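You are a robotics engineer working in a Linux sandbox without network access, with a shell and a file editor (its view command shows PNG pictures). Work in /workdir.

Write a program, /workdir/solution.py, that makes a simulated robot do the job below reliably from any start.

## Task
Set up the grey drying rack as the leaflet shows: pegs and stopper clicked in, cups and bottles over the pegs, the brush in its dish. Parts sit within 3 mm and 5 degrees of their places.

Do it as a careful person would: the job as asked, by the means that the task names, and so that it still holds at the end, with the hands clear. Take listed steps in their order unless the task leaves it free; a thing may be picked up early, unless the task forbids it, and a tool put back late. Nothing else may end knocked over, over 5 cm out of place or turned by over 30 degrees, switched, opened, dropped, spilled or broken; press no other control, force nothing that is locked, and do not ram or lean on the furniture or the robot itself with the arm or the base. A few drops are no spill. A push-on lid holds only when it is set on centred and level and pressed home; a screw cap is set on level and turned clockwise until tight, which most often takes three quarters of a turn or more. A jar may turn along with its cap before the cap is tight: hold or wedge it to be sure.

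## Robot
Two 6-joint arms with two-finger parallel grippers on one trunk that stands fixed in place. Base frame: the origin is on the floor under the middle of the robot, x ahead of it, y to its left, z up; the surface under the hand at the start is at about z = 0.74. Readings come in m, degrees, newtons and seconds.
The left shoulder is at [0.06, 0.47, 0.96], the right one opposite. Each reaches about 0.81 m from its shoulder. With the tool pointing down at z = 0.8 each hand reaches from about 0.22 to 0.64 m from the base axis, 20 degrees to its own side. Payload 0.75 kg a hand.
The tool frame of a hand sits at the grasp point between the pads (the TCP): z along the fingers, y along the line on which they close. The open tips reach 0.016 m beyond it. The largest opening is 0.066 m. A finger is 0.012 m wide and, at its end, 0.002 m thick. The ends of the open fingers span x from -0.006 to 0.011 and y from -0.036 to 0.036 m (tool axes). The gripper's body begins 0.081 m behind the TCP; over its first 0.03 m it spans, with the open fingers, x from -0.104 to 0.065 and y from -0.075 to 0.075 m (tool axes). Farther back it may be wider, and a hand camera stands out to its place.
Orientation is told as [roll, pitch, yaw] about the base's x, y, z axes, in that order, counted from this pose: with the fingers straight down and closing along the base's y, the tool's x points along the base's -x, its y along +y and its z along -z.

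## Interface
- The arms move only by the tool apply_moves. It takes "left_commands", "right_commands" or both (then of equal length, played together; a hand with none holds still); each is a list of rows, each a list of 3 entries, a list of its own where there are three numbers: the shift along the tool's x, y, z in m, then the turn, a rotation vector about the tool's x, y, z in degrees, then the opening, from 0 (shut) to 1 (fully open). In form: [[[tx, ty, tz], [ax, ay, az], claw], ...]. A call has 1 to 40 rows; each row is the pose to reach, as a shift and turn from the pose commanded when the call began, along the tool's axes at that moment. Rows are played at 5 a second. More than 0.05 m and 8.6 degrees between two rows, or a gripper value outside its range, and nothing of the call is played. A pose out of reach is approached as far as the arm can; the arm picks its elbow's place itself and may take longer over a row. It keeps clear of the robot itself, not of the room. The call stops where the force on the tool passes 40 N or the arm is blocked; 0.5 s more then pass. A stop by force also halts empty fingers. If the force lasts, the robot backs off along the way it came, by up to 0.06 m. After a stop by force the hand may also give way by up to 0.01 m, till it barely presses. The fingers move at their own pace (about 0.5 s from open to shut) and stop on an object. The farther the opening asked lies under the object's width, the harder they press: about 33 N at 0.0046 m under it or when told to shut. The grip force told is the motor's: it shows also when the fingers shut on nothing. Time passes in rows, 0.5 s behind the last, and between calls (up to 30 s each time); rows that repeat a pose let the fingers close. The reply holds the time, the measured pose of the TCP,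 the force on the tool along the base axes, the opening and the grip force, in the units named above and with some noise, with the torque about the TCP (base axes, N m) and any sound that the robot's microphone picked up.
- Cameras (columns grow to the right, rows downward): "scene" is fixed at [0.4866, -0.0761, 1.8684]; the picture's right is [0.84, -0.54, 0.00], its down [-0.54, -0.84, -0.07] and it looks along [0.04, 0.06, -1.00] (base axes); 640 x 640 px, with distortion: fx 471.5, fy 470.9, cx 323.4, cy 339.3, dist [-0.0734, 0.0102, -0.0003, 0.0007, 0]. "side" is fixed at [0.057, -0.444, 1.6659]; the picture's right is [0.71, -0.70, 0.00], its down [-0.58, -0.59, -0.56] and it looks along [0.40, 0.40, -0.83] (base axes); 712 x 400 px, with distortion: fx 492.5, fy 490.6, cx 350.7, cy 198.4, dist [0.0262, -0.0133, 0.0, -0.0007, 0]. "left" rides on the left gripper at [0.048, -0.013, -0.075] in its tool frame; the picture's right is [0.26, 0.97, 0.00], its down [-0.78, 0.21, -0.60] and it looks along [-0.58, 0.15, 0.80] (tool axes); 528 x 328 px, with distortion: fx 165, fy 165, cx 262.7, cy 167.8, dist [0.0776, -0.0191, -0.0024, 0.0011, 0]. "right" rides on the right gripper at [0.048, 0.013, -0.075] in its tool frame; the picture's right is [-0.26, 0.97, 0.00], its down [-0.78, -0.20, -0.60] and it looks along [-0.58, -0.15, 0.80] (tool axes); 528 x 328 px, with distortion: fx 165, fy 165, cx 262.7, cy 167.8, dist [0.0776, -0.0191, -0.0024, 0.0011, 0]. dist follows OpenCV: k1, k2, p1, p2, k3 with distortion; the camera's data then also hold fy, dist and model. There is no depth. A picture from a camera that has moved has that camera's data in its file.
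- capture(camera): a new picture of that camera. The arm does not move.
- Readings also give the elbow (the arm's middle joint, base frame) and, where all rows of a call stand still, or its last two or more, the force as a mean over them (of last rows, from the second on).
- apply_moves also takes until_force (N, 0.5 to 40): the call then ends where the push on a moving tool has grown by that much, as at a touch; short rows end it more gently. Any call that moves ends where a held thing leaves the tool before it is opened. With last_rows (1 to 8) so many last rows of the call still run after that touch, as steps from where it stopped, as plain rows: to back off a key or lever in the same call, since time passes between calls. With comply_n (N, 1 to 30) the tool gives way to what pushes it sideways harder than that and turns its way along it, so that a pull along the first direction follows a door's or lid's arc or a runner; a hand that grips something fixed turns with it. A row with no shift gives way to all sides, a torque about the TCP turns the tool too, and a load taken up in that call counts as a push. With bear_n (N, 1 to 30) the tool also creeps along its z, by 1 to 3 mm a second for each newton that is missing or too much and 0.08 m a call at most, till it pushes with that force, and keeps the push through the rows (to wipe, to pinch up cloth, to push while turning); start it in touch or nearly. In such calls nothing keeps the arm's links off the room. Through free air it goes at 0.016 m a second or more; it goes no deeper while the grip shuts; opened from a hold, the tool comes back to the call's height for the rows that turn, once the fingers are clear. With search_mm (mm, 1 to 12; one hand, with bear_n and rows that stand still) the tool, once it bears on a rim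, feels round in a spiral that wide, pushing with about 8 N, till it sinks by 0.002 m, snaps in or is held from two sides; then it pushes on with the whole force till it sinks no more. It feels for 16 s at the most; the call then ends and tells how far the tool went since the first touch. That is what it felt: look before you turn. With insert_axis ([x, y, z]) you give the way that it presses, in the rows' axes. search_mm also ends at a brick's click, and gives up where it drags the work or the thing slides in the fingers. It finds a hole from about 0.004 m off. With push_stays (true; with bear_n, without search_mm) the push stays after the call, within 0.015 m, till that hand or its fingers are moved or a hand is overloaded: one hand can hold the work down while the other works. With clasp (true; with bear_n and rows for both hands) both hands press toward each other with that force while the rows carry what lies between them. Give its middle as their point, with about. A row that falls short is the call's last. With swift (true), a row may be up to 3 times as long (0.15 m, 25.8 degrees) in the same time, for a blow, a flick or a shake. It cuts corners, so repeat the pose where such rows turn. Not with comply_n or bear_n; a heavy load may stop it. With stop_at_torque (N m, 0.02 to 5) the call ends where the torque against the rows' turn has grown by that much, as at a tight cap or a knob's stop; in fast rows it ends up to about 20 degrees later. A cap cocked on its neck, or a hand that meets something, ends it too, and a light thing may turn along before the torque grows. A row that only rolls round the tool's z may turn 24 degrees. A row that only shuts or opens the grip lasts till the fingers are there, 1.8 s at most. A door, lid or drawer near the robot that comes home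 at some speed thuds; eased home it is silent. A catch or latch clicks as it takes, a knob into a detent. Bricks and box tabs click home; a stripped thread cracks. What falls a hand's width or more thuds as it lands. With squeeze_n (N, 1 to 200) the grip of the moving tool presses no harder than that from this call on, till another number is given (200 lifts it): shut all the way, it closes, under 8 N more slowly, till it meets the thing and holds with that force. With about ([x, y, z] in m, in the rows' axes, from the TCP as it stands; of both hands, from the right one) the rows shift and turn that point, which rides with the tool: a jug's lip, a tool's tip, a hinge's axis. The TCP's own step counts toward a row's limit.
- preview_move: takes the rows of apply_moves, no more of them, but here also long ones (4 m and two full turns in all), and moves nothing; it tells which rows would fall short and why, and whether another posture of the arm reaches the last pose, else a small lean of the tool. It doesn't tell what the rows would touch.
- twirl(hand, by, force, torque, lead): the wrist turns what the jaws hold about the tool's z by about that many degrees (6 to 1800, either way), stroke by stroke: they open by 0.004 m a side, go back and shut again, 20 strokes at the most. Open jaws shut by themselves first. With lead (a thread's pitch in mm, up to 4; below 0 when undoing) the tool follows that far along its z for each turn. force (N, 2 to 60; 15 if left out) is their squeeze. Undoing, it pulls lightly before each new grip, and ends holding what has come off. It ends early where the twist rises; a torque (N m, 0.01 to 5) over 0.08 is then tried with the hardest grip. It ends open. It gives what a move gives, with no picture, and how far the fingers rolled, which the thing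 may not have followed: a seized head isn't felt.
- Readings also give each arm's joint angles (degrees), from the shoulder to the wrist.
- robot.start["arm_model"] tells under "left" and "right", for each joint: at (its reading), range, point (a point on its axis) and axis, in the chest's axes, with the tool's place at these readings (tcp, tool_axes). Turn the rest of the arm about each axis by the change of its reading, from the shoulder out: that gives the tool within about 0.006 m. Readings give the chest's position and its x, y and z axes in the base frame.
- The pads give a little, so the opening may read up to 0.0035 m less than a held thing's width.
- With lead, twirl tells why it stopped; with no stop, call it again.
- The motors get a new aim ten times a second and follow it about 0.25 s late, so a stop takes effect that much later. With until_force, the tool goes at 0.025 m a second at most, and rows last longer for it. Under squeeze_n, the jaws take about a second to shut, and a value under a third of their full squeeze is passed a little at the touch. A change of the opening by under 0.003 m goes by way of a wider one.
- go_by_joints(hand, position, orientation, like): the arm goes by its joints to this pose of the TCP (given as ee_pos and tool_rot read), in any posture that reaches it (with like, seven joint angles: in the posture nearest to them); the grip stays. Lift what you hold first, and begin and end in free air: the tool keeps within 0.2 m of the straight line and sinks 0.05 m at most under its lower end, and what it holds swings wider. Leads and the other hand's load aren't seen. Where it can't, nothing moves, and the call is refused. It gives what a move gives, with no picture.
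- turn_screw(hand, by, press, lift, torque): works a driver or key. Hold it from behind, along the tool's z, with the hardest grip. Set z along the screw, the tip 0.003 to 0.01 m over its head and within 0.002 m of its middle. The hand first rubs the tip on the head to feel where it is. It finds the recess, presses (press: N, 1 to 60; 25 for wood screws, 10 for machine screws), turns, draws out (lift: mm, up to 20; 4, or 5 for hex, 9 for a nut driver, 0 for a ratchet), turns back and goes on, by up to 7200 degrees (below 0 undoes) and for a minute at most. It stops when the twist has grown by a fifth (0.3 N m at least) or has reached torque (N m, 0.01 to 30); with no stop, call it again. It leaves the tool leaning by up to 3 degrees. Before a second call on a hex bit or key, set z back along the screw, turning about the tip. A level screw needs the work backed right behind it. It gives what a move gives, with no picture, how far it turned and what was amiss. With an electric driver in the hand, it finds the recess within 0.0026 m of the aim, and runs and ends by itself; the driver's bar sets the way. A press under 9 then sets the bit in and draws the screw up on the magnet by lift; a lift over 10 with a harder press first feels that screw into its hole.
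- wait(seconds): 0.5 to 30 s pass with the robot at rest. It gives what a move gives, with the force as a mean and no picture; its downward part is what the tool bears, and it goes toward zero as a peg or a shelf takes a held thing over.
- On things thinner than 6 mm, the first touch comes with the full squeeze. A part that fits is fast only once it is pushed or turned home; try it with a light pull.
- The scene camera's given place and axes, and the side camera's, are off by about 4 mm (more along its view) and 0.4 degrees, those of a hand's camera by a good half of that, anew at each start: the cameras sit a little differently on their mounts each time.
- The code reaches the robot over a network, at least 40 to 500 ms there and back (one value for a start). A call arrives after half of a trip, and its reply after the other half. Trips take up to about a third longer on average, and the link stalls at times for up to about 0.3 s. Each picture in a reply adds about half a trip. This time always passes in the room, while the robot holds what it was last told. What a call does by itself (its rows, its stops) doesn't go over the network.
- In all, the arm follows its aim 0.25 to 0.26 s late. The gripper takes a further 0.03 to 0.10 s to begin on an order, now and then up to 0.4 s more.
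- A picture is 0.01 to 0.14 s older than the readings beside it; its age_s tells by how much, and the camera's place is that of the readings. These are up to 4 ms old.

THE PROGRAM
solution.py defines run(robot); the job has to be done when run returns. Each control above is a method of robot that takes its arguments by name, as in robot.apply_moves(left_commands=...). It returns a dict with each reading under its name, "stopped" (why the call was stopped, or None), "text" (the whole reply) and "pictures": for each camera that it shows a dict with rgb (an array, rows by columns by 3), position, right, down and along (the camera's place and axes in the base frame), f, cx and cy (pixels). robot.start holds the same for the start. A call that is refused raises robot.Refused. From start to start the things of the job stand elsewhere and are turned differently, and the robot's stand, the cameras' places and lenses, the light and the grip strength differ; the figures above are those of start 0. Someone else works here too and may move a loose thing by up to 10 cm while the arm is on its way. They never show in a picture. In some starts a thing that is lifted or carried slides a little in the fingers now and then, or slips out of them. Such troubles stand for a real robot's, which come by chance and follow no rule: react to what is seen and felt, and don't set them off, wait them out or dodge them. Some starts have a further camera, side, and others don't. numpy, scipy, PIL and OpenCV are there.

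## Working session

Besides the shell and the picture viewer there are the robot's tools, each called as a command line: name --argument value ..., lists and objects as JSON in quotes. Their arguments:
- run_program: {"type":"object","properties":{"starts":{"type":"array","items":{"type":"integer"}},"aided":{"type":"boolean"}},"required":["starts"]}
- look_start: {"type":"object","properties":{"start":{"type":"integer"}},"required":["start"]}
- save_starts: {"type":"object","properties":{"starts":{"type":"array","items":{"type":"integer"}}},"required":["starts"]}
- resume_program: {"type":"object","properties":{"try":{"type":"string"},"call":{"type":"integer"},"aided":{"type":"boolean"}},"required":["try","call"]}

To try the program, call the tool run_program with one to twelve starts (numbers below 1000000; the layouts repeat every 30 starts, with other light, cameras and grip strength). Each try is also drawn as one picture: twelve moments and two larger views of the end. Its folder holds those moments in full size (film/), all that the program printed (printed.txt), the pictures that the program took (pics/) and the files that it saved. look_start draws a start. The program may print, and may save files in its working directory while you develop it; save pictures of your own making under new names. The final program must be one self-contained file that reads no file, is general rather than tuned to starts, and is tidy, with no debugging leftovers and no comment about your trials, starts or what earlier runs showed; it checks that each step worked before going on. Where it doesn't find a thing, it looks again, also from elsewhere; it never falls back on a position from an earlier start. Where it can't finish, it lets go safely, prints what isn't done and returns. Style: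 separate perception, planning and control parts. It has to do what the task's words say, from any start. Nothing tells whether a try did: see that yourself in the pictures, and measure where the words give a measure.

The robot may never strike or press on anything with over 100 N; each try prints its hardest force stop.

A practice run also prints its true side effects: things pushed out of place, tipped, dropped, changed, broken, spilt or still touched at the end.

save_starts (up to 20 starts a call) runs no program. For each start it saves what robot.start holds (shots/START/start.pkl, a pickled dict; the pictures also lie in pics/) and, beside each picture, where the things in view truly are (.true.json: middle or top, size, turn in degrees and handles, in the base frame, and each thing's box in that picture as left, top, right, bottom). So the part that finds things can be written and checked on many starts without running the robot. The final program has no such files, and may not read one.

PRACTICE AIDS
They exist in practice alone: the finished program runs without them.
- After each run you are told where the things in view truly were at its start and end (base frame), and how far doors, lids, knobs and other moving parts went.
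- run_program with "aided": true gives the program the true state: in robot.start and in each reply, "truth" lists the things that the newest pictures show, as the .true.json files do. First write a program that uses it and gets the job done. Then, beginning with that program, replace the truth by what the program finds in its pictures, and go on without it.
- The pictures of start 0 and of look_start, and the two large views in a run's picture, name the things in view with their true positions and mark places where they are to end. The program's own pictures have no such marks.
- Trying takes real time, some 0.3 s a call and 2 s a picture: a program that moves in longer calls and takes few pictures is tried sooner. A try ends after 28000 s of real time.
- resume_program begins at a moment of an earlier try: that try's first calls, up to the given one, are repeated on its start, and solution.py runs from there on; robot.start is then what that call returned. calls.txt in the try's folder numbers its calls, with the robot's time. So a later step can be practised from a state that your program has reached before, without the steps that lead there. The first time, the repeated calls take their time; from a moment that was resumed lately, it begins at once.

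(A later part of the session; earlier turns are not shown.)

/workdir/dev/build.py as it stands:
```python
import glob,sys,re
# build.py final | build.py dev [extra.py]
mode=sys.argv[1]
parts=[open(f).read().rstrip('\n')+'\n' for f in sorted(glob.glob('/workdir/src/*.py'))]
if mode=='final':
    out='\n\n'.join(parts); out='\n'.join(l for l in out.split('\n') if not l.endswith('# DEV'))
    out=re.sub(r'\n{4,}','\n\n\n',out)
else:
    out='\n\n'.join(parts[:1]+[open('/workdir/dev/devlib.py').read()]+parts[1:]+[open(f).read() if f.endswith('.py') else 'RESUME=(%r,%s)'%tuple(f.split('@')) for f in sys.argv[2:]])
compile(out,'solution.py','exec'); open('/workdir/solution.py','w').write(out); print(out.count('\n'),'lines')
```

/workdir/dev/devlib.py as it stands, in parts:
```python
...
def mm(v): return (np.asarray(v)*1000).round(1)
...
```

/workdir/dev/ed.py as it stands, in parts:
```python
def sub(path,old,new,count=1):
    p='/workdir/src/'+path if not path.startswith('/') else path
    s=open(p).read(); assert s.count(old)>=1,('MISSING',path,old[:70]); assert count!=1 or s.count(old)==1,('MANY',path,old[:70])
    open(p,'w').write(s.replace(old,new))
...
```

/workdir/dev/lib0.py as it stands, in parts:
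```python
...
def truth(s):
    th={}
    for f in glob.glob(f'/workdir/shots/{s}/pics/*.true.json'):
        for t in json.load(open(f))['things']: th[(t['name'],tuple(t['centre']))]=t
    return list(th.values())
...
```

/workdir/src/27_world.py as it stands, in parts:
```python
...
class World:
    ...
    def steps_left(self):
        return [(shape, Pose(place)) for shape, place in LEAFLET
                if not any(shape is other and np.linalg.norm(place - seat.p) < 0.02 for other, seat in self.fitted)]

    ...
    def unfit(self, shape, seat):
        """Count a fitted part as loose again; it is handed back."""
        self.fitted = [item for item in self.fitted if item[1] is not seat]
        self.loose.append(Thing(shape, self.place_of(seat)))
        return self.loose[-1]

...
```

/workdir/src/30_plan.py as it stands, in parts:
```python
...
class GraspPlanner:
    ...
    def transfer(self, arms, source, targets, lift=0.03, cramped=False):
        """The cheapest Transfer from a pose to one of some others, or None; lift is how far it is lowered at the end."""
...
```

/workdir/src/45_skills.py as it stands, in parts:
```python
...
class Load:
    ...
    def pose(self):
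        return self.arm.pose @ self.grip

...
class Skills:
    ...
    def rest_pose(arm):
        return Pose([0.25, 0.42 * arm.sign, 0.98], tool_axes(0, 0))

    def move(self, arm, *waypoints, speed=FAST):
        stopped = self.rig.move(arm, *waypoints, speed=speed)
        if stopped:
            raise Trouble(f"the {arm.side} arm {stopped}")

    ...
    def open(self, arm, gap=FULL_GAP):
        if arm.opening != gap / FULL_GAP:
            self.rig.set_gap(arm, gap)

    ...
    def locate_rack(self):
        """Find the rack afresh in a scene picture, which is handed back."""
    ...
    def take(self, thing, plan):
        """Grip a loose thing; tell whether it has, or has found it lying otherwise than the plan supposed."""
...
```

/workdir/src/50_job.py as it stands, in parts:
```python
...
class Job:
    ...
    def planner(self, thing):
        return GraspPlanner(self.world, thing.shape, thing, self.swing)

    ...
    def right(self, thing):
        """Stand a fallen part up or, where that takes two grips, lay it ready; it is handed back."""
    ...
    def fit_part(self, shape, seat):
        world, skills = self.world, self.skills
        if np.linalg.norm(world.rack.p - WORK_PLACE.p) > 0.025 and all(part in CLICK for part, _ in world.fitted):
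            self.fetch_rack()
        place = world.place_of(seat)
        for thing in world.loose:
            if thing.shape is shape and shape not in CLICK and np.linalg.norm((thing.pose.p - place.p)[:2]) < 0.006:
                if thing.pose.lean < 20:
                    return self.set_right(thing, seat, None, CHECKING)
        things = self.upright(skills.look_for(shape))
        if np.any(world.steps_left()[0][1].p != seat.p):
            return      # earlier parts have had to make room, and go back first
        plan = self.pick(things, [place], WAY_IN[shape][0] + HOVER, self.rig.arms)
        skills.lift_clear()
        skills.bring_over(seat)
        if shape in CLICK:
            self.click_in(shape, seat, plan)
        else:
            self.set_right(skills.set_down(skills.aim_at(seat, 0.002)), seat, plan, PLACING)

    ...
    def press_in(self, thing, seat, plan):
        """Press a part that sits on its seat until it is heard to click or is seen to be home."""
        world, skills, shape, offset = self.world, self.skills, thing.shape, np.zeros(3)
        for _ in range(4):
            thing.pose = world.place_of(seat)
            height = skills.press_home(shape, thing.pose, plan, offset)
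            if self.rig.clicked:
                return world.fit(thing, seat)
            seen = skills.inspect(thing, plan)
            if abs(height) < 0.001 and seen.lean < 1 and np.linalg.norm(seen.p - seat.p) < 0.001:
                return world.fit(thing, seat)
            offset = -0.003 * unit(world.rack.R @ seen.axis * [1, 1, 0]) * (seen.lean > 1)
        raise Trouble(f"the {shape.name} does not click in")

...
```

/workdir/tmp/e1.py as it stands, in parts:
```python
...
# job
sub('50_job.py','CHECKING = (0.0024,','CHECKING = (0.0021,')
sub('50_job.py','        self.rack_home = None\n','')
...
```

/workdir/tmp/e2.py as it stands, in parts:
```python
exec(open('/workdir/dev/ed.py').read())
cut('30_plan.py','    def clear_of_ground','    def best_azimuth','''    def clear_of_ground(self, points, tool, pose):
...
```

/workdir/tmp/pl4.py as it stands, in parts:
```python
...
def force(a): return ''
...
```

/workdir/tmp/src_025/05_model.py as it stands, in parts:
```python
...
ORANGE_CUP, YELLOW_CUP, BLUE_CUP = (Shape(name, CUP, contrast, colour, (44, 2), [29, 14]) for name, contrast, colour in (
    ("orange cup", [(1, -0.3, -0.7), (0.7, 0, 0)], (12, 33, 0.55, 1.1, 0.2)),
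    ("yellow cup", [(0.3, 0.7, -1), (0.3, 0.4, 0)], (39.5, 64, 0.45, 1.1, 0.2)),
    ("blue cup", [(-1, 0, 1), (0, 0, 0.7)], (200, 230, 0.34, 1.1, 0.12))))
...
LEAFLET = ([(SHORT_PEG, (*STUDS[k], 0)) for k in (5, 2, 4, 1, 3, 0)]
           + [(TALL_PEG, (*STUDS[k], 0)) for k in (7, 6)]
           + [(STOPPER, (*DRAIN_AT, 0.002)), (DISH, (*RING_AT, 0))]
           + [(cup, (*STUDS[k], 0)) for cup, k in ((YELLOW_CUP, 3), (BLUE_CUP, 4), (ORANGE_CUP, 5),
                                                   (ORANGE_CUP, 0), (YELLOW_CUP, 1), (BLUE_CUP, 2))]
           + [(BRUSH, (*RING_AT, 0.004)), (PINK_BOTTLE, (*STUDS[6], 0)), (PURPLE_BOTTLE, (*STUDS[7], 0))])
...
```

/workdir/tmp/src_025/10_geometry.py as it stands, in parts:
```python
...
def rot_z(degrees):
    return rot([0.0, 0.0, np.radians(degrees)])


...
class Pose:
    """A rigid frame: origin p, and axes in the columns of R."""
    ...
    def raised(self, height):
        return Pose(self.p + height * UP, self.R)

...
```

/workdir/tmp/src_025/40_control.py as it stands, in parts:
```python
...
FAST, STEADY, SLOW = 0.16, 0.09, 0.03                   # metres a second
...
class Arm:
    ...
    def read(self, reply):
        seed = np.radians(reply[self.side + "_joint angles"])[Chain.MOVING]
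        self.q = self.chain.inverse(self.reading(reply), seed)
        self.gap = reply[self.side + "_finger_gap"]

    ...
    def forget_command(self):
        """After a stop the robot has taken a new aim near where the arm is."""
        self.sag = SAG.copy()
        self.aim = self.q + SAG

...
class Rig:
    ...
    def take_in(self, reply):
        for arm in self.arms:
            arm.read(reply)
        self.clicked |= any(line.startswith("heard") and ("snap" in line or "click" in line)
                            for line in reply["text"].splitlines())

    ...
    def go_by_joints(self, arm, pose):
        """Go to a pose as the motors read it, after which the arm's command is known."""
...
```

```bash
cd /workdir && grep -n "" runs/032_start441/log.txt | sed -n '1,400p' | grep -v "arrived\|rack seen" | cut -c1-200 | head -150
```

```text
1:  47  954.7 rack located [(array([394.6,   4.8, 753.5]), 4.4, 0.88), (array([394.6,   4.8, 753.5]), 4.4, 0.87)]
2:  47  954.7 CHECKPOINT 47 step 18
3:  48  954.7 PLAN orange cup [397.1 -88.8 753.5] right 20 49 37 cost 0.2
5:  50  960.5 take orange cup [ 1.3  2.  -0.2] [ 0.  0. -0.] 0.20 26
6:  50  960.5 or [393.4 -62.1 781.2] lean 93 to -95 rating 0.97 support 1.00
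8:  52  962.6 take orange cup [ 0.7  0.3 -1. ] [-0.6  0.1 -0.4] 1.00 107
9:  52  962.6 or [394.2 -61.8 779.9] lean 92 to -95 rating 0.99 support 1.00
11:  54  965.9 take orange cup [ 0.1 -0.9  0.5] [ 0.3  0.2 -0. ] 0.93 91
12:  54  965.9 or [394.  -62.7 780.9] lean 93 to -95 rating 0.99 support 0.93
13:  54  965.9 CARRY orange cup [394.  -62.7 780.9] lean 93 to -95 right -60 165 -165 [ 498.7 -324.5  771.7] lean 93 cost 15.4
15:  57  979.9 take orange cup [-1.4  1.2  0. ] [ 1.4 -0.2  0.6] 1.00 108
16:  60  984.9 take orange cup [-0.4 -0.4  0.6] [-0.2  0.   0. ] 0.96 146
17:  62  987.0 at grasp [ 1.3 -0.4 -0.3] [ 0.1 -0.3  0. ]
18:  63  988.6 gap 50.0 expected 50.5 [ 0.9 -0.6 -0.2] [ 0.2 -0.4  0.1]
20:  66  995.1 held [0.7 0.1 0.3] [ 0.   0.1 -0.6] 1.00 122 gap 50.0
21:  67  997.0 set down [-1.3 -0.4  0.5] [-0.3  0.4 -0.3] [-11.4, -0.2, 2.6]
22:  68  998.1 released [-0.4 -0.3  1.4] [-0.2  0.1  0. ]
24:  71 1007.4 take orange cup [ 3.4  3.6 -1.7] [ 0.3  0.6 -0.7] 1.00 105
25:  71 1007.4 or [ 502.1 -320.7  769.7] lean 93 to -30 rating 1.09 support 0.99
27:  73 1010.7 take orange cup [-0.6  0.2  0.2] [-0.6 -1.  -0.3] 1.00 110
28:  73 1010.7 or [ 501.5 -320.7  770.2] lean 93 to -30 rating 1.08 support 1.00
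29:  73 1010.7 CARRY orange cup [ 501.5 -320.7  770.1] lean 92 to -30 right 60 15 80 [ 437.1 -333.4  744. ] lean 0 cost 9.0
31:  76 1016.4 take orange cup [ 0.3 -1.3 -2.5] [ 3.6 -1.3  0.1] 0.88 104
32:  79 1021.2 take orange cup [-0.2  0.5  0.7] [ 1.6 -0.3 -0.1] 0.93 152
33:  80 1022.5 at grasp [ 0.9 -0.3  0.1] [-0.1 -0.3 -0.1]
34:  81 1023.7 gap 50.2 expected 50.5 [ 0.5 -0.2  0.2] [-0.1 -0.1 -0. ]
36:  84 1032.1 held [ 0.1  0.1 -1.1] [-0.3  0.1  0. ] 0.94 133 gap 50.2
37:  85 1033.8 set down [ 0.8 -0.4  1.9] [-0.4 -0.1  0.1] [-7.3, -0.5, 5.2]
38:  86 1034.9 released [ 1.7 -0.5  2.4] [-0.3 -0.3  0.1]
39:  87 1037.1 CHECK CLICK stopper [ -60. -122.    2.] True
42:  89 1041.8 inspect stopper [ 0.1  0.4 -0.1] [-0.  0. -0.] 0.85 | free [ 0.8  1.2 -1.2] [-0.4  0.6 -0. ] 0.88
43:  89 1041.8 CHECK CLICK short peg [ -3. -44.   0.] True
46:  91 1047.4 inspect short peg [1.6 0.8 0. ] [ 0.  0. -0.] 0.57 | free [-0.2  0.3  3.1] [2.5 1.9 0. ] 0.76
47:  95 1054.3 press -3.0 [0. 0. 0.] [0.3 1.4 4.3] [ 0.3 -0.2  0.1] [1.4, 3.5, 3.8] 24.0
48:  96 1055.5 press 2.0 [-0.2 -0.7  0. ] [0.4 1.3 2. ] [ 0.6 -0.5 -0.1] [-1.0, -2.5, 3.8] 24.1
49:  97 1056.8 press 7.0 [-0.4 -1.4  0. ] [1.  1.9 0.8] [ 0.8 -0.6  0. ] [-1.0, 0.3, 8.5] 24.0
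50:  98 1058.4 press 11.0 [-0.9 -2.3  0. ] [ 1.3  2.2 -0.9] [ 1.4 -0.9  0.5] [1.8, 5.4, 8.0] 24.0
51:  99 1060.0 press 15.0 [-1.5 -3.4  0. ] [ 1.1  2.1 -1.1] [ 1.7 -1.6  0.5] [3.8, 5.2, 11.1] 24.0
52: 100 1061.7 press 19.0 [-2.1 -4.5  0. ] [ 1.1  1.9 -1.1] [ 2.2 -1.8  0.5] [0.8, 2.5, 10.7] 24.0
53: 101 1063.7 press 23.0 [-2.6 -5.4  0. ] [ 1.   1.8 -1.2] [ 2.6 -2.1  0.6] [5.2, 9.4, 14.3] 24.0
55: 105 1067.6 inspect short peg [ 0.5  0.1 -0.2] [ 0.  0. -0.] 0.97 | free [ 1.   0.4 -1.2] [-0.2  0.4  0. ] 0.98
56: 109 1074.3 press -3.0 [0. 0. 0.] [ 0.1 -0.5  4.8] [ 0.3 -0.4  0.1] [-0.7, -0.5, 4.1] 23.9
57: 110 1075.5 press 2.0 [-0.1  0.2  0. ] [-1.1 -0.5  1.2] [ 0.4 -0.4  0.1] [1.6, 2.4, 4.3] 23.9
58: 111 1076.6 press 7.0 [0.5 0.5 0. ] [-0.3  0.1 -1. ] [ 0.7 -0.5  0.2] [-6.5, -8.0, 10.5] 23.9
59: 112 1078.0 press 11.0 [0.6 0.5 0. ] [-0.2  0.9 -1. ] [ 0.7 -0.9  0.3] [-6.6, -7.2, 16.1] 23.9
60: 113 1079.6 press 15.0 [0.7 0.  0. ] [ 0.3  1.4 -1.4] [ 1.3 -1.2  0.3] [-1.4, -0.2, 18.2] 23.9
61: 114 1081.4 press 19.0 [ 0.5 -0.7  0. ] [ 0.5  1.5 -1.4] [ 1.6 -1.5  0.4] [-6.3, -8.2, 18.8] 23.9
62: 115 1083.3 press 23.0 [ 0.3 -1.4  0. ] [ 0.5  1.5 -1.3] [ 2.1 -1.8  0.5] [-1.4, -2.0, 22.9] 23.9
64: 119 1087.2 inspect short peg [ 0.5  0.1 -0.2] [ 0.  0. -0.] 0.99 | free [ 1.1  0.4 -1.2] [-0.1  0.4  0. ] 0.98
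65: 123 1093.9 press -3.0 [0. 0. 0.] [0.7 0.2 5.4] [ 0.  -0.3  0.3] [-0.8, -0.5, 4.7] 23.7
66: 124 1095.0 press 2.0 [-0.3 -0.1  0. ] [ 0.8 -0.2  1.1] [ 0.2 -0.4  0.1] [1.8, 2.4, 4.1] 23.7
67: 125 1096.2 press 7.0 [-0.7 -0.   0. ] [ 0.7 -0.2 -0.9] [ 0.3 -0.6  0.1] [-1.2, -1.6, 8.1] 23.7
68: 126 1097.6 press 11.0 [-1.1  0.1  0. ] [ 0.9  0.4 -1.3] [ 0.8 -0.9  0.1] [-0.2, 1.6, 13.3] 23.6
69: 127 1099.2 press 15.0 [-1.5 -0.1  0. ] [ 1.2  0.6 -1.4] [ 1.2 -1.   0. ] [-1.3, -4.5, 15.1] 23.7
70: 128 1100.9 press 19.0 [-2.1 -0.4  0. ] [ 1.3  0.8 -1.5] [ 1.6 -1.5 -0. ] [-7.5, -11.4, 20.1] 23.7
71: 129 1102.9 press 23.0 [-2.7 -0.8  0. ] [ 1.5  1.2 -1.3] [ 2.  -1.9 -0.1] [-0.2, -0.5, 21.5] 23.8
73: 133 1106.8 inspect short peg [ 0.5  0.1 -0.2] [ 0. -0. -0.] 0.99 | free [ 1.1  0.4 -1.2] [-0.1  0.5  0. ] 0.99
74: 137 1113.4 press -3.0 [0. 0. 0.] [ 0.8 -0.3  5.9] [ 0.3 -0.4 -0. ] [1.4, 1.7, 4.5] 23.9
75: 138 1114.6 press 2.0 [-0.4  0.1  0. ] [-0.1 -1.1  1.3] [ 0.3 -0.4  0. ] [1.5, 1.2, 3.6] 23.9
76: 139 1115.7 press 7.0 [-0.4  0.7  0. ] [-0.2 -0.9 -0.9] [ 0.3 -0.4  0.2] [-2.2, -3.0, 9.3] 23.8
77: 140 1117.1 press 11.0 [-0.2  1.1  0. ] [ 0.1 -0.5 -1.1] [ 0.4 -0.5  0.3] [-4.1, -6.0, 14.1] 23.7
78: 141 1118.7 press 15.0 [-0.3  1.3  0. ] [ 0.7  0.7 -1.2] [ 1.  -1.1  0.3] [-5.1, -7.4, 17.2] 23.9
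79: 142 1120.4 press 19.0 [-0.6  1.   0. ] [ 0.6  0.6 -1.2] [ 1.6 -1.5  0.4] [-6.0, -9.3, 19.8] 23.9
80: 143 1122.4 press 23.0 [-1.   0.7  0. ] [ 0.6  0.8 -1.2] [ 1.7 -1.7  0.3] [-5.6, -7.5, 24.7] 23.9
82: 147 1126.3 inspect short peg [ 0.5  0.1 -0.2] [ 0. -0.  0.] 0.97 | free [ 1.   0.4 -1.2] [-0.3  0.5  0. ] 0.95
83: 147 1126.3 TROUBLE the short peg does not click in
85: 150 1132.4 rack located [(array([394.6,   4.9, 753.5]), 4.3, 0.86), (array([394.6,   4.9, 753.5]), 4.3, 0.87)]
86: 151 1132.4 PLAN orange cup [ 437.8 -334.3  744. ] right 20 20 37 cost 0.1
88: 153 1137.3 take orange cup [ 0.9 -0.1 -1.8] [-0. -0. -0.] 1.00 127
89: 156 1141.3 take orange cup [-0.  -0.1 -0.4] [-0.  0. -0.] 1.00 160
90: 157 1142.6 at grasp [-0.3  0.4 -0.4] [-0.1 -0.  -0.4]
91: 158 1143.8 gap 51.3 expected 50.5 [-0.3  1.4 -0.2] [ 0.3  0.1 -0.2]
93: 161 1149.7 held [ 0.2  0.2 -0.1] [ 0.5 -0.1 -0. ] 0.98 129 gap 51.3
95: 163 1152.2 held [ 0.   0.  -0.1] [-0.3 -0.1  0. ] 1.00 133 gap 51.3
97: 164 1153.8 set down [ 0.3 -0.4  1.9] [-0.3  0.2 -0.2] [1.4, 1.9, 4.5]
98: 165 1155.0 released [ 0.8 -0.   1.2] [-0.  -0.  -0.1]
100: 167 1156.8 inspect orange cup [ 0.3 -0.8 -0. ] [0. 0. 0.] 0.98 | free [ 0.3 -0.8 -0.2] [-0.2  0.2 -0. ] 0.98
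101: 167 1156.8 RESULT orange cup [ 0.2 -0.9 -0. ] lean 0.1
102: 167 1156.8 CHECKPOINT 167 step 18
103: 168 1156.8 PLAN short peg [395.6 -39.2 753.5] right 25 37 37 cost 7.9
105: 170 1161.3 take short peg [-1.4  7.   0.1] [ 0.  0. -0.] 0.07 6
106: 170 1161.3 or [340.7 -24.4 753.3] lean 0 to 0 rating -1.00 support 0.19
107: 170 1161.3 TROUBLE the short peg is not where it was
109: 173 1167.6 rack located [(array([394.7,   4.8, 753.5]), 4.4, 0.92), (array([394.7,   4.8, 753.5]), 4.4, 0.92)]
111: 177 1175.2 TROUBLE the short peg is not where it seemed to be
113: 179 1178.2 rack located [(array([394.7,   4.8, 753.5]), 4.4, 0.93), (array([394.6,   4.8, 753.5]), 4.4, 0.92)]
119: 190 1204.2 take short peg [-10.3 -14.3  -0.8] [ 1.2 -4.8 -2.3] 0.42 37
120: 190 1204.2 or [ 716.2 -186.3  757.4] lean 57 to -1 rating -0.08 support 0.61
122: 192 1207.7 take short peg [-8.2 -7.5 -0.8] [ 1.5 -4.  -2.5] 0.33 28
123: 192 1207.7 or [956.9 -78.6 760.1] lean 60 to -150 rating -0.40 support 0.48
124: 192 1207.7 TROUBLE the short peg is not where it seemed to be
126: 195 1214.8 rack located [(array([394.7,   4.8, 753.5]), 4.4, 0.92), (array([394.7,   4.8, 753.5]), 4.4, 0.92)]
128: 199 1222.3 TROUBLE the short peg is not where it seemed to be
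130: 201 1225.1 rack located [(array([394.7,   4.8, 753.5]), 4.4, 0.92), (array([394.7,   4.8, 753.5]), 4.4, 0.92)]
140: 219 1268.9 take short peg [ 3.7 -6.1  0.7] [-3.2  1.1 -1.3] 0.35 22
141: 219 1268.9 or [758.8  47.4 740. ] lean 0 to 0 rating -1.00 support 0.26
142: 219 1268.9 TROUBLE the short peg is not where it seemed to be
144: 222 1276.6 rack located [(array([394.7,   4.8, 753.5]), 4.4, 0.92), (array([394.6,   4.8, 753.5]), 4.4, 0.92)]
146: 226 1284.5 TROUBLE the short peg is not where it seemed to be
148: 228 1287.1 rack located [(array([394.7,   4.8, 753.5]), 4.4, 0.92), (array([394.6,   4.8, 753.5]), 4.4, 0.91)]
```

```bash
cd /workdir && python - <<'E'
import json
for l in open('runs/032_start441/truth.jsonl'):
    n,t=json.loads(l)
    print(n,[(x['name'][:9],x['centre'],x['tilt']) for x in t if 'short' in x['name'] and abs(x['centre'][0]-0.394)<0.01 and abs(x['centre'][1]+0.043)<0.01]) if n<165 else 0
E
grep -h -B3 "reply.*click" runs/0{1,2}*/log.txt 2>/dev/null | grep press | awk '{print}' | sed 's/\[ */[/g' | python -c "
import sys,re,numpy as np
z=[float(re.findall(r'\[([^\]]*)\]',l)[1].split()[2]) for l in sys.stdin]
print(len(z),np.percentile(z,[0,5,25,50,75,95,100]))"; grep -n "click" src/40_control.py; grep -h "reply" runs/032_start441/log.txt | sort | uniq -c | head
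```

```text
47 [('short whi', [0.394, -0.044, 0.778], 7)]
48 [('short whi', [0.394, -0.044, 0.778], 7)]
50 [('short whi', [0.394, -0.044, 0.778], 7)]
52 [('short whi', [0.394, -0.044, 0.778], 7)]
54 [('short whi', [0.394, -0.044, 0.778], 7)]
57 [('short whi', [0.394, -0.044, 0.778], 7)]
60 [('short whi', [0.394, -0.044, 0.778], 7)]
66 [('short whi', [0.394, -0.044, 0.778], 7)]
71 [('short whi', [0.394, -0.044, 0.778], 7)]
73 [('short whi', [0.394, -0.044, 0.778], 7)]
76 [('short whi', [0.394, -0.044, 0.778], 7)]
79 [('short whi', [0.394, -0.044, 0.778], 7)]
84 [('short whi', [0.394, -0.044, 0.778], 7)]
89 [('short whi', [0.394, -0.044, 0.778], 7)]
91 [('short whi', [0.394, -0.044, 0.778], 7)]
105 [('short whi', [0.394, -0.042, 0.776], 0)]
119 [('short whi', [0.394, -0.042, 0.776], 0)]
133 [('short whi', [0.394, -0.041, 0.776], 0)]
147 [('short whi', [0.395, -0.041, 0.776], 0)]
150 [('short whi', [0.395, -0.041, 0.776], 0)]
151 [('short whi', [0.395, -0.041, 0.776], 0)]
153 [('short whi', [0.395, -0.041, 0.776], 0)]
156 [('short whi', [0.395, -0.041, 0.776], 0)]
161 [('short whi', [0.395, -0.041, 0.776], 0)]
163 [('short whi', [0.395, -0.041, 0.776], 0)]
87:        self.clicked = False
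92:        self.clicked |= any(line.startswith("heard") and ("snap" in line or "click" in line)Traceback (most recent call last):
  File "<string>", line 4, in <module>
    print(len(z),np.percentile(z,[0,5,25,50,75,95,100]))
                 ~~~~~~~~~~~~~^^^^^^^^^^^^^^^^^^^^^^^^^
    return _quantile_unchecked(
        a, q, axis, out, overwrite_input, method, keepdims, weights)
    return _ureduce(a,
                    func=_quantile_ureduce_func,
    ...<5 lines>...
                    overwrite_input=overwrite_input,
                    method=method)
    r = func(a, **kwargs)
    result = _quantile(arr,
                       quantiles=q,
    ...<2 lines>...
                       out=out,
                       weights=wgt)
    slices_having_nans = np.isnan(arr[-1, ...])
                                  ~~~^^^^^^^^^
IndexError: index -1 is out of bounds for axis 0 with size 0
```

```bash
cd /workdir && ls runs | cut -d_ -f1 | uniq -c | tr '\n' ' '; grep -h "reply" runs/*/log.txt | sed 's/^ *[0-9]* *[0-9.]* *//' | cut -c1-150 | sort | uniq -c | sort -rn | head -30; sed -n 75,184p src/40_control.py
```

```text
      1 003       3 004       1 005       2 006       1 007       1 008       1 009       1 010       6 011       8 012      12 013       1 014       1 015       1 016      12 017      12 018       1 019      12 020      12 021       6 022       4 023       1 024      12 025       1 026       1 027       1 028       1 029       1 030       1 031       1 032     475 reply apply_moves None ['heard: snap']
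     25 reply apply_moves None ['stops so far: 3, the hardest at 41 N']
     25 reply apply_moves None ['stops so far: 2, the hardest at 40 N']
     25 reply apply_moves None ['stops so far: 1, the hardest at 40 N']
     14 reply apply_moves None ['right hand out of reach, approached as far as the arm can: row 1 (row 1: joint 6 at its end (1 is at the shoulder); short by 
     14 reply apply_moves None ['right hand out of reach, approached as far as the arm can: row 1 (row 1: joint 4, 6 at its end (1 is at the shoulder); short 
     10 reply apply_moves stopped in row 17 (left hand): the force on the tool passed its limit at 40 N (the readings are from after the stop); the commanded 
     10 reply apply_moves None ["left hand out of reach, approached as far as the arm can: row 1 (row 1: the arm would meet the robot's body; short by 0.01 m 
      9 reply apply_moves stopped in row 8 (right hand): the force on the tool passed its limit at 40 N (the readings are from after the stop) (hand on the ot
      9 reply apply_moves None ["left hand out of reach, approached as far as the arm can: row 1 (row 1: the arm would meet the robot's body; short by 0.009 m
      8 reply apply_moves None ["left hand out of reach, approached as far as the arm can: row 1 (row 1: the arm would meet the robot's body; short by 0.008 m
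      6 reply apply_moves stopped in row 18 (left hand): the force on the tool passed its limit at 40 N (the readings are from after the stop); the commanded 
      6 reply apply_moves None ["right hand out of reach, approached as far as the arm can: row 1 (row 1: the arm can't take that pose from this posture; shor
      5 reply apply_moves stopped in row 9 (right hand): the force on the tool passed its limit at 40 N (the readings are from after the stop) (hand on the ot
      5 reply apply_moves stopped in row 8 (right hand): the held thing left the tool; the commanded pose is now the measured one ['stopped in row 8 (right ha
      5 reply apply_moves stopped in row 7 (right hand): the force on the tool passed its limit at 40 N (the readings are from after the stop) (hand on the ot
      5 reply apply_moves stopped in row 3 (left hand): the held thing left the tool; the commanded pose is now the measured one ['stopped in row 3 (left hand
      5 reply apply_moves stopped in row 16 (left hand): the force on the tool passed its limit at 40 N (the readings are from after the stop); the commanded 
      5 reply apply_moves None ['stops so far: 4, the hardest at 41 N']
      5 reply apply_moves None ['heard: thud']
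      5 reply apply_moves None ["right hand out of reach, approached as far as the arm can: row 1 (row 1: the arm would meet the robot's body; short by 0.005 
      5 reply apply_moves None ["left hand out of reach, approached as far as the arm can: row 1 (row 1: the arm would meet the robot's body; short by 0.011 m
      5 reply apply_moves None ["left hand out of reach, approached as far as the arm can: row 1 (row 1: the arm would meet the robot's body; short by 0.006 m
      4 reply apply_moves stopped in row 6 (right hand): the force on the tool passed its limit at 40 N (the readings are from after the stop) (hand on the ot
      4 reply apply_moves None ["left hand out of reach, approached as far as the arm can: row 1 (row 1: the arm would meet the robot's body; short by 0.005 m
      3 reply apply_moves stopped in row 5 (left hand): the held thing left the tool; the commanded pose is now the measured one ['heard: snap', 'stopped in r
      3 reply apply_moves stopped in row 2 (left hand): the held thing left the tool; the commanded pose is now the measured one ['stopped in row 2 (left hand
      3 reply apply_moves stopped in row 10 (left hand): it sank and bears again, or is held from two sides; the commanded pose is now the measured one ['the 
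      3 reply apply_moves None ['right hand out of reach, approached as far as the arm can: row 3 (row 3: joint 6 at its end (1 is at the shoulder); short by 
      3 reply apply_moves None ["left hand out of reach, approached as far as the arm can: row 6 (row 6: the arm would meet the robot's body; short by 0.005 m
            poses += between(a, b, 0.4 * t + 0.6 * t * t * (3 - 2 * t))
    return poses


class Rig:
    """The robot's arms and cameras."""

    def __init__(self, robot):
        self.robot = robot
        self.left, self.right = self.arms = [Arm(robot.start, side) for side in ("left", "right")]
        self.gains = {}
        self.scene_shift = np.zeros(3)
        self.clicked = False

    def take_in(self, reply):
        for arm in self.arms:
            arm.read(reply)
        self.clicked |= any(line.startswith("heard") and ("snap" in line or "click" in line)
                            for line in reply["text"].splitlines())

    def picture(self, camera):
        return self.robot.capture(camera=camera)["pictures"][camera]

    def scene_view(self):
        picture = self.picture("scene")
        view = View(picture, stated_pose(picture).shifted(self.scene_shift), self.gains.get("scene", 1.0))
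        for arm in self.arms:
            blind_arm(view, arm.chain, arm.q)
        return view

    def hand_view(self, arm):
        picture = self.picture(arm.side)
        arm.q = arm.chain.inverse(stated_pose(picture) @ arm.calibration.stated_mount.inverse(), arm.q)
        view = View(picture, arm.calibration.camera(arm.q), self.gains.get(arm.side, 1.0))
        blind_fingers(view, arm.pose, arm.gap)
        return view

    def go_by_joints(self, arm, pose):
        """Go to a pose as the motors read it, after which the arm's command is known."""
        try:
            self.take_in(self.robot.go_by_joints(hand=arm.side, position=pose.p.tolist(),
                                                 orientation=reading_of_axes(pose.R).tolist()))
            arm.aim, arm.sag = arm.chain.inverse(pose, arm.q), SAG.copy()
        except self.robot.Refused:
            arm.forget_command()

    def play(self, aims):
        """Play joint commands, given for each arm that moves; tell why it stopped, if it did."""
        count = max(map(len, aims.values()))
        aims = {arm: own + own[-1:] * (count - len(own)) for arm, own in aims.items()}
        aims = self.spaced(aims)
        for first in range(0, len(next(iter(aims.values()))), 40):
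            part = {arm: own[first:first + 40] for arm, own in aims.items()}
            try:
                reply = self.robot.apply_moves(**{arm.side + "_commands": arm.rows_to(own) for arm, own in part.items()})
            except self.robot.Refused as refusal:
                return f"was refused its move ({refusal})"
            self.take_in(reply)
            for arm, own in part.items():
                arm.aim = own[-1]
            if reply["stopped"] or "short by" in reply["text"]:
                for arm in part:
                    arm.forget_command()
                return f"has stopped ({reply['stopped'] or 'out of reach'})"
        return None

    @staticmethod
    def spaced(aims):
        """The same commands, with rows put in where two lie too far apart for one step."""
        pieces = 1
        for arm, own in aims.items():
            poses = [arm.chain.forward(q)[0] for q in [arm.aim] + own]
            steps = np.array([a.step_to(b) for a, b in zip(poses, poses[1:])])
            size = np.maximum(np.linalg.norm(steps[:, :3], axis=1) / 0.046, np.linalg.norm(steps[:, 3:], axis=1) / 0.135)
            pieces = np.maximum(pieces, 1 + size.astype(int))
        return {arm: [a + (b - a) * (k + 1) / n for a, b, n in zip([arm.aim] + own, own, pieces) for k in range(n)]
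                for arm, own in aims.items()}

    def move_together(self, routes, speed=FAST, free=True):
        """Lead each given arm through its true waypoints; free tells that nothing will hold it up."""
        before = {arm: arm.q for arm in routes}
        paths = {arm: timed(arm.pose, waypoints, speed) for arm, waypoints in routes.items()}
        aims = {arm: arm.aims_along(path) for arm, path in paths.items()}
        last = {arm: own[-1] - ([arm.aim] + own)[-2] for arm, own in aims.items()}
        stopped = self.play({arm: own + own[-1:] for arm, own in aims.items()})
        if free and not stopped:
            for arm in routes:
                arm.learn_slack(before[arm], last[arm])
        return stopped

    def move(self, arm, *waypoints, speed=FAST, free=True):
        return self.move_together({arm: list(waypoints)}, speed, free)

    def settle(self, arm, goal, across=0.001, height=0.002, tries=5):
        """Correct until the tool is this close to goal, asking a little less if the arm keeps hunting round it."""
        for attempt in range(tries):
            miss = arm.pose.step_to(goal) / (1 + 0.25 * max(attempt - 2, 0))
            if np.hypot(*miss[:2]) < across and abs(miss[2]) < height and np.linalg.norm(miss[3:]) < 0.015:
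                return
            self.move(arm, goal, speed=SLOW)

    def bear_down(self, arm, goal, contact):
        """Aim at a goal that lies below a contact at the given height, allowing for the arm's outward creep."""
        inward = unit((arm.chain.shoulder - goal.p) * [1, 1, 0])
        return self.move(arm, goal.shifted(CREEP * max(contact - goal.p[2], 0) * inward), speed=SLOW, free=False)

    def set_gap(self, arm, gap):
        """Move the fingers, the joints resting in the middle of their slack so that they do not creep."""
        arm.opening = float(np.clip(gap / FULL_GAP, 0, 1))
        return self.play({arm: [arm.q + arm.sag] * 3})
```

```bash
cd /workdir && grep -h -A1 "heard: snap" runs/0{17,18,22,23}*/log.txt 2>/dev/null | grep " press " | sed 's/\[ */[/g' | python -c "
import sys,re,numpy as np
L=[l for l in sys.stdin]
z=[float(re.findall(r'\[([^\]]*)\]',l)[1].split()[2]) for l in L]
print(len(z),np.percentile(z,[0,5,25,50,75,95,100]))
d=[float(l.split()[3]) for l in L]; print(np.unique(d,return_counts=True))"; python - <<'E'
import json
for l in open('/workdir/runs/032_start441/truth.jsonl'):
    n,t=json.loads(l)
    if n in (47,119): print([x for x in t if 'short' in x['name'] or 'rack' in x['name']])
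E
```

```text
272 [-3.9 -1.3 -0.8 -0.3  0.1  0.9  1.7]
(array([-3.,  2.,  7., 11., 15., 19., 23.]), array([  1,   3,  80, 127,  51,   8,   2]))
[{'name': 'grey drying rack', 'centre': [0.393, 0.002, 0.753], 'size': [0.33, 0.254, 0.026], 'yaw': -86.0, 'tilt': 0, 'foot_top_z': [0.74, 0.766]}, {'name': 'short white peg', 'centre': [0.394, -0.044, 0.778], 'size': [0.042, 0.042, 0.044], 'yaw': -137.0, 'tilt': 7, 'foot_top_z': [0.753, 0.804]}]
[{'name': 'grey drying rack', 'centre': [0.393, 0.002, 0.753], 'size': [0.33, 0.254, 0.026], 'yaw': -86.0, 'tilt': 0, 'foot_top_z': [0.74, 0.766]}, {'name': 'short white peg', 'centre': [0.394, -0.042, 0.776], 'size': [0.042, 0.042, 0.044], 'yaw': -136.0, 'tilt': 0, 'foot_top_z': [0.754, 0.798]}, {'name': 'drying rack leaflet', 'centre': [0.826, -0.002, 0.873], 'size': [0.42, 0.193, 0.265], 'yaw': -92.0, 'tilt': 0, 'foot_top_z': [0.74, 1.005]}]
```

```bash
cd /workdir && wc -l runs/032_start441/calls.txt && sed -n '640,712p' runs/032_start441/calls.txt | cut -c1-120
```

```text
828 runs/032_start441/calls.txt
640 944.4 s capture
641 947.1 s apply_moves
642 947.2 s capture
643 948.7 s apply_moves
644 953.1 s apply_moves
645 953.9 s go_by_joints
646 954.7 s go_by_joints
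647 954.8 s capture
648 955.8 s capture
649 960.5 s apply_moves
650 960.5 s capture
651 962.6 s apply_moves
652 962.6 s capture
653 965.9 s apply_moves
654 965.9 s capture
655 975.5 s apply_moves
656 979.9 s apply_moves
657 979.9 s capture
658 981.4 s apply_moves
659 984.9 s apply_moves
660 985.0 s capture
661 986.0 s apply_moves
662 987.0 s apply_moves
663 988.6 s apply_moves
664 990.4 s apply_moves
665 995.1 s apply_moves
666 995.2 s capture
667 997.0 s apply_moves
668 998.1 s apply_moves
669 1000.3 s apply_moves
670 1007.4 s apply_moves
671 1007.4 s capture
672 1010.7 s apply_moves
673 1010.7 s capture
674 1012.8 s apply_moves
675 1016.4 s apply_moves
676 1016.4 s capture
677 1017.7 s apply_moves
678 1021.2 s apply_moves
679 1021.3 s capture
680 1022.5 s apply_moves
681 1023.7 s apply_moves
682 1024.8 s apply_moves
683 1032.1 s apply_moves
684 1032.1 s capture
685 1033.8 s apply_moves
686 1034.9 s apply_moves
687 1037.1 s apply_moves
688 1041.8 s apply_moves
689 1041.9 s capture
690 1047.4 s apply_moves
691 1047.4 s capture
692 1049.0 s apply_moves
693 1051.7 s apply_moves
694 1052.9 s apply_moves
695 1054.3 s apply_moves
696 1055.5 s apply_moves
697 1056.8 s apply_moves
698 1058.4 s apply_moves
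699 1060.0 s apply_moves
700 1061.7 s apply_moves
701 1063.7 s apply_moves
702 1064.9 s apply_moves
703 1066.0 s apply_moves
704 1067.6 s apply_moves
705 1067.7 s capture
706 1069.2 s apply_moves
707 1071.8 s apply_moves
708 1072.9 s apply_moves
709 1074.3 s apply_moves
710 1075.5 s apply_moves
711 1076.6 s apply_moves
712 1078.0 s apply_moves
```

```bash
cd /workdir && python - <<'E'
exec(open('/workdir/dev/ed.py').read())
sub('50_job.py','if abs(height) < 0.001 and seen.lean','if -0.002 < height < 0.001 and seen.lean')
sub('50_job.py','''        if np.any(world.steps_left()[0][1].p != seat.p):
''','''        first, its_seat = world.steps_left()[0]
        if first is not shape or np.any(its_seat.p != seat.p):
''')
E
cat > tmp/pull.py <<'E'
def _do(self):
    w,rig,sk=self.world,self.rig,self.skills; self.knocked=[]
    rig.take_in(_SPY[0].start)
    rig.right.forget_command(); rig.left.forget_command()
    rig.move(rig.right,rig.right.pose.raised(0.07),speed=STEADY)
    for arm in rig.arms: rig.go_by_joints(arm,sk.rest_pose(arm))
    w.vacated=[]; w.loose=[]
    w.rack=Pose([0.393,0.002,w.rack.p[2]],rot_z(4))
    w.fitted=[(s,Pose(p)) for s,p in LEAFLET if not (s is ORANGE_CUP and p[1]<0)]
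    sk.locate_rack()
    shape,seat=w.fitted[0]
    thing=w.unfit(shape,seat)
    plan=self.planner(thing).transfer(rig.arms,thing.pose,[thing.pose],0.02)
    sk.take(thing,plan)
    arm=plan.arm; p0=arm.pose
    def show(tag):
        t=_SPY[0].capture(camera=arm.side)['truth']
        print(tag,mm(arm.pose.p-p0.p),force(arm),mm(arm.gap),[(x['name'][:9],x['centre'],x['tilt']) for x in t if 'short' in x['name'] or 'grey' in x['name']])
    show('gripped')
    for h in (0.004,0.008,0.012,0.016,0.022):
        rig.move(arm,p0.raised(h),speed=SLOW,free=False); show(h)
    rig.move(arm,p0,speed=SLOW,free=False); show('back')
Job.do=_do
E
python dev/build.py dev tmp/pull.py 028_start441@44
```

```text
2470 lines
```

resume_program --try "032_start441" --call 705 --aided true

```text
start 441: the program ran to its end; ended at 1093 s after 23 calls; force stops 0; side effects: dry short0 is still touched; picture: runs/033_start441/film.png
truly, at the start (base frame, m): grey drying rack middle [0.568, 0.01, 0.753], turned -93.0 degrees; yellow espresso cup middle [0.425, -0.334, 0.772], turned -93.0 degrees; blue espresso cup middle [0.42, -0.417, 0.772], turned -93.0 degrees; orange espresso cup middle [0.43, -0.251, 0.772], turned -93.0 degrees; orange espresso cup middle [0.515, -0.256, 0.772], turned -93.0 degrees; yellow espresso cup middle [0.511, -0.339, 0.772], turned -93.0 degrees; blue espresso cup middle [0.506, -0.422, 0.772], turned -93.0 degrees; pink drinking bottle middle [0.629, -0.406, 0.814], turned -93.0 degrees; purple drinking bottle middle [0.636, -0.286, 0.814], turned -93.0 degrees; white brush dish middle [0.597, 0.255, 0.756], turned -90.0 degrees; round pot brush middle [0.591, 0.4, 0.777], turned -90.0 degrees; short white peg middle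 [0.441, 0.407, 0.766], turned -90.0 degrees; short white peg middle [0.441, 0.329, 0.766], turned -90.0 degrees; short white peg middle [0.442, 0.251, 0.766], turned -90.0 degrees; short white peg middle [0.513, 0.407, 0.766], turned -90.0 degrees; short white peg middle [0.513, 0.329, 0.766], turned -90.0 degrees
truly, at the end (base frame, m): grey drying rack middle [0.393, 0.002, 0.753], turned -86.0 degrees; yellow espresso cup middle [0.381, 0.122, 0.782], turned -82.0 degrees; blue espresso cup middle [0.388, 0.041, 0.782], turned -44.0 degrees; orange espresso cup middle [0.436, -0.336, 0.772], turned 105.0 degrees; orange espresso cup middle [0.301, 0.116, 0.782], turned -80.0 degrees; yellow espresso cup middle [0.306, 0.034, 0.782], turned -81.0 degrees; blue espresso cup middle [0.312, -0.049, 0.782], turned -41.0 degrees; pink drinking bottle middle [0.467, 0.124, 0.824], turned -74.0 degrees; purple drinking bottle middle [0.473, 0.022, 0.824], turned -60.0 degrees; white brush dish middle [0.476, -0.107, 0.766], turned -157.0 degrees; round pot brush middle [0.476, -0.107, 0.791], turned -169.0 degrees; short white peg middle [0.397, -0.039, 0.785], turned -135.0 degrees; black ware tray middle [0.533, -0.34, 0.746], turned -93.0 degrees; brown peg tray middle [0.551, 0.33, 0.746], turned -90.0 degrees; drying rack leaflet middle [0.826, -0.002, 0.873], turned -92.0 degrees
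gripped [0. 0. 0.] [6.2, 7.6, -0.3] 16.0 [('grey dryi', [0.393, 0.002, 0.753], 0), ('short whi', [0.394, -0.042, 0.776], 0)]
0.004 [-0.  -0.1 -0. ] [4.3, 6.0, -9.2] 16.0 [('grey dryi', [0.393, 0.002, 0.753], 0), ('short whi', [0.394, -0.042, 0.776], 0)]
0.008 [-0.  -0.2  0.4] [3.1, 5.2, -12.8] 16.0 [('grey dryi', [0.393, 0.002, 0.753], 0), ('short whi', [0.394, -0.042, 0.776], 0)]
0.012 [ 0.4 -0.2  3.3] [6.7, 7.2, -17.3] 16.0 [('grey dryi', [0.393, 0.002, 0.753], 0), ('short whi', [0.394, -0.042, 0.779], 0)]
0.016 [-0.2  0.5 13.1] [3.6, 4.3, -6.6] 16.0 [('grey dryi', [0.393, 0.002, 0.753], 0), ('short whi', [0.394, -0.041, 0.789], 0)]
0.022 [-0.3  0.7 19.8] [0.6, 1.7, -8.3] 16.0 [('grey dryi', [0.393, 0.002, 0.753], 0), ('short whi', [0.394, -0.041, 0.796], 0)]
back [2.2 2.5 8.8] [-6.1, -8.3, 10.4] 16.0 [('grey dryi', [0.393, 0.002, 0.753], 0), ('short whi', [0.397, -0.039, 0.785], 5)]
```

```bash
cd /workdir && cat runs/033_start441/log.txt | tail -5; python dev/build.py final && python dev/names.py; python dev/build.py dev
```

```text
  50 1079.7 take short peg [ 2.1  0.9 -0.5] [ 0.  0. -0.] 0.99 85
  52 1082.8 take short peg [-0.5  0.1  0.1] [0. 0. 0.] 0.89 108
  53 1083.9 at grasp [ 0.9 -1.  -0. ] [ 0.   0.2 -0.1]
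  54 1085.0 gap 16.0 expected 17.2 [0.2 0.6 0.5] [ 0.3 -0.2 -0.1]
  62 1090.2    reply apply_moves None ['heard: pop']
2289 lines
long lines []
2443 lines
```

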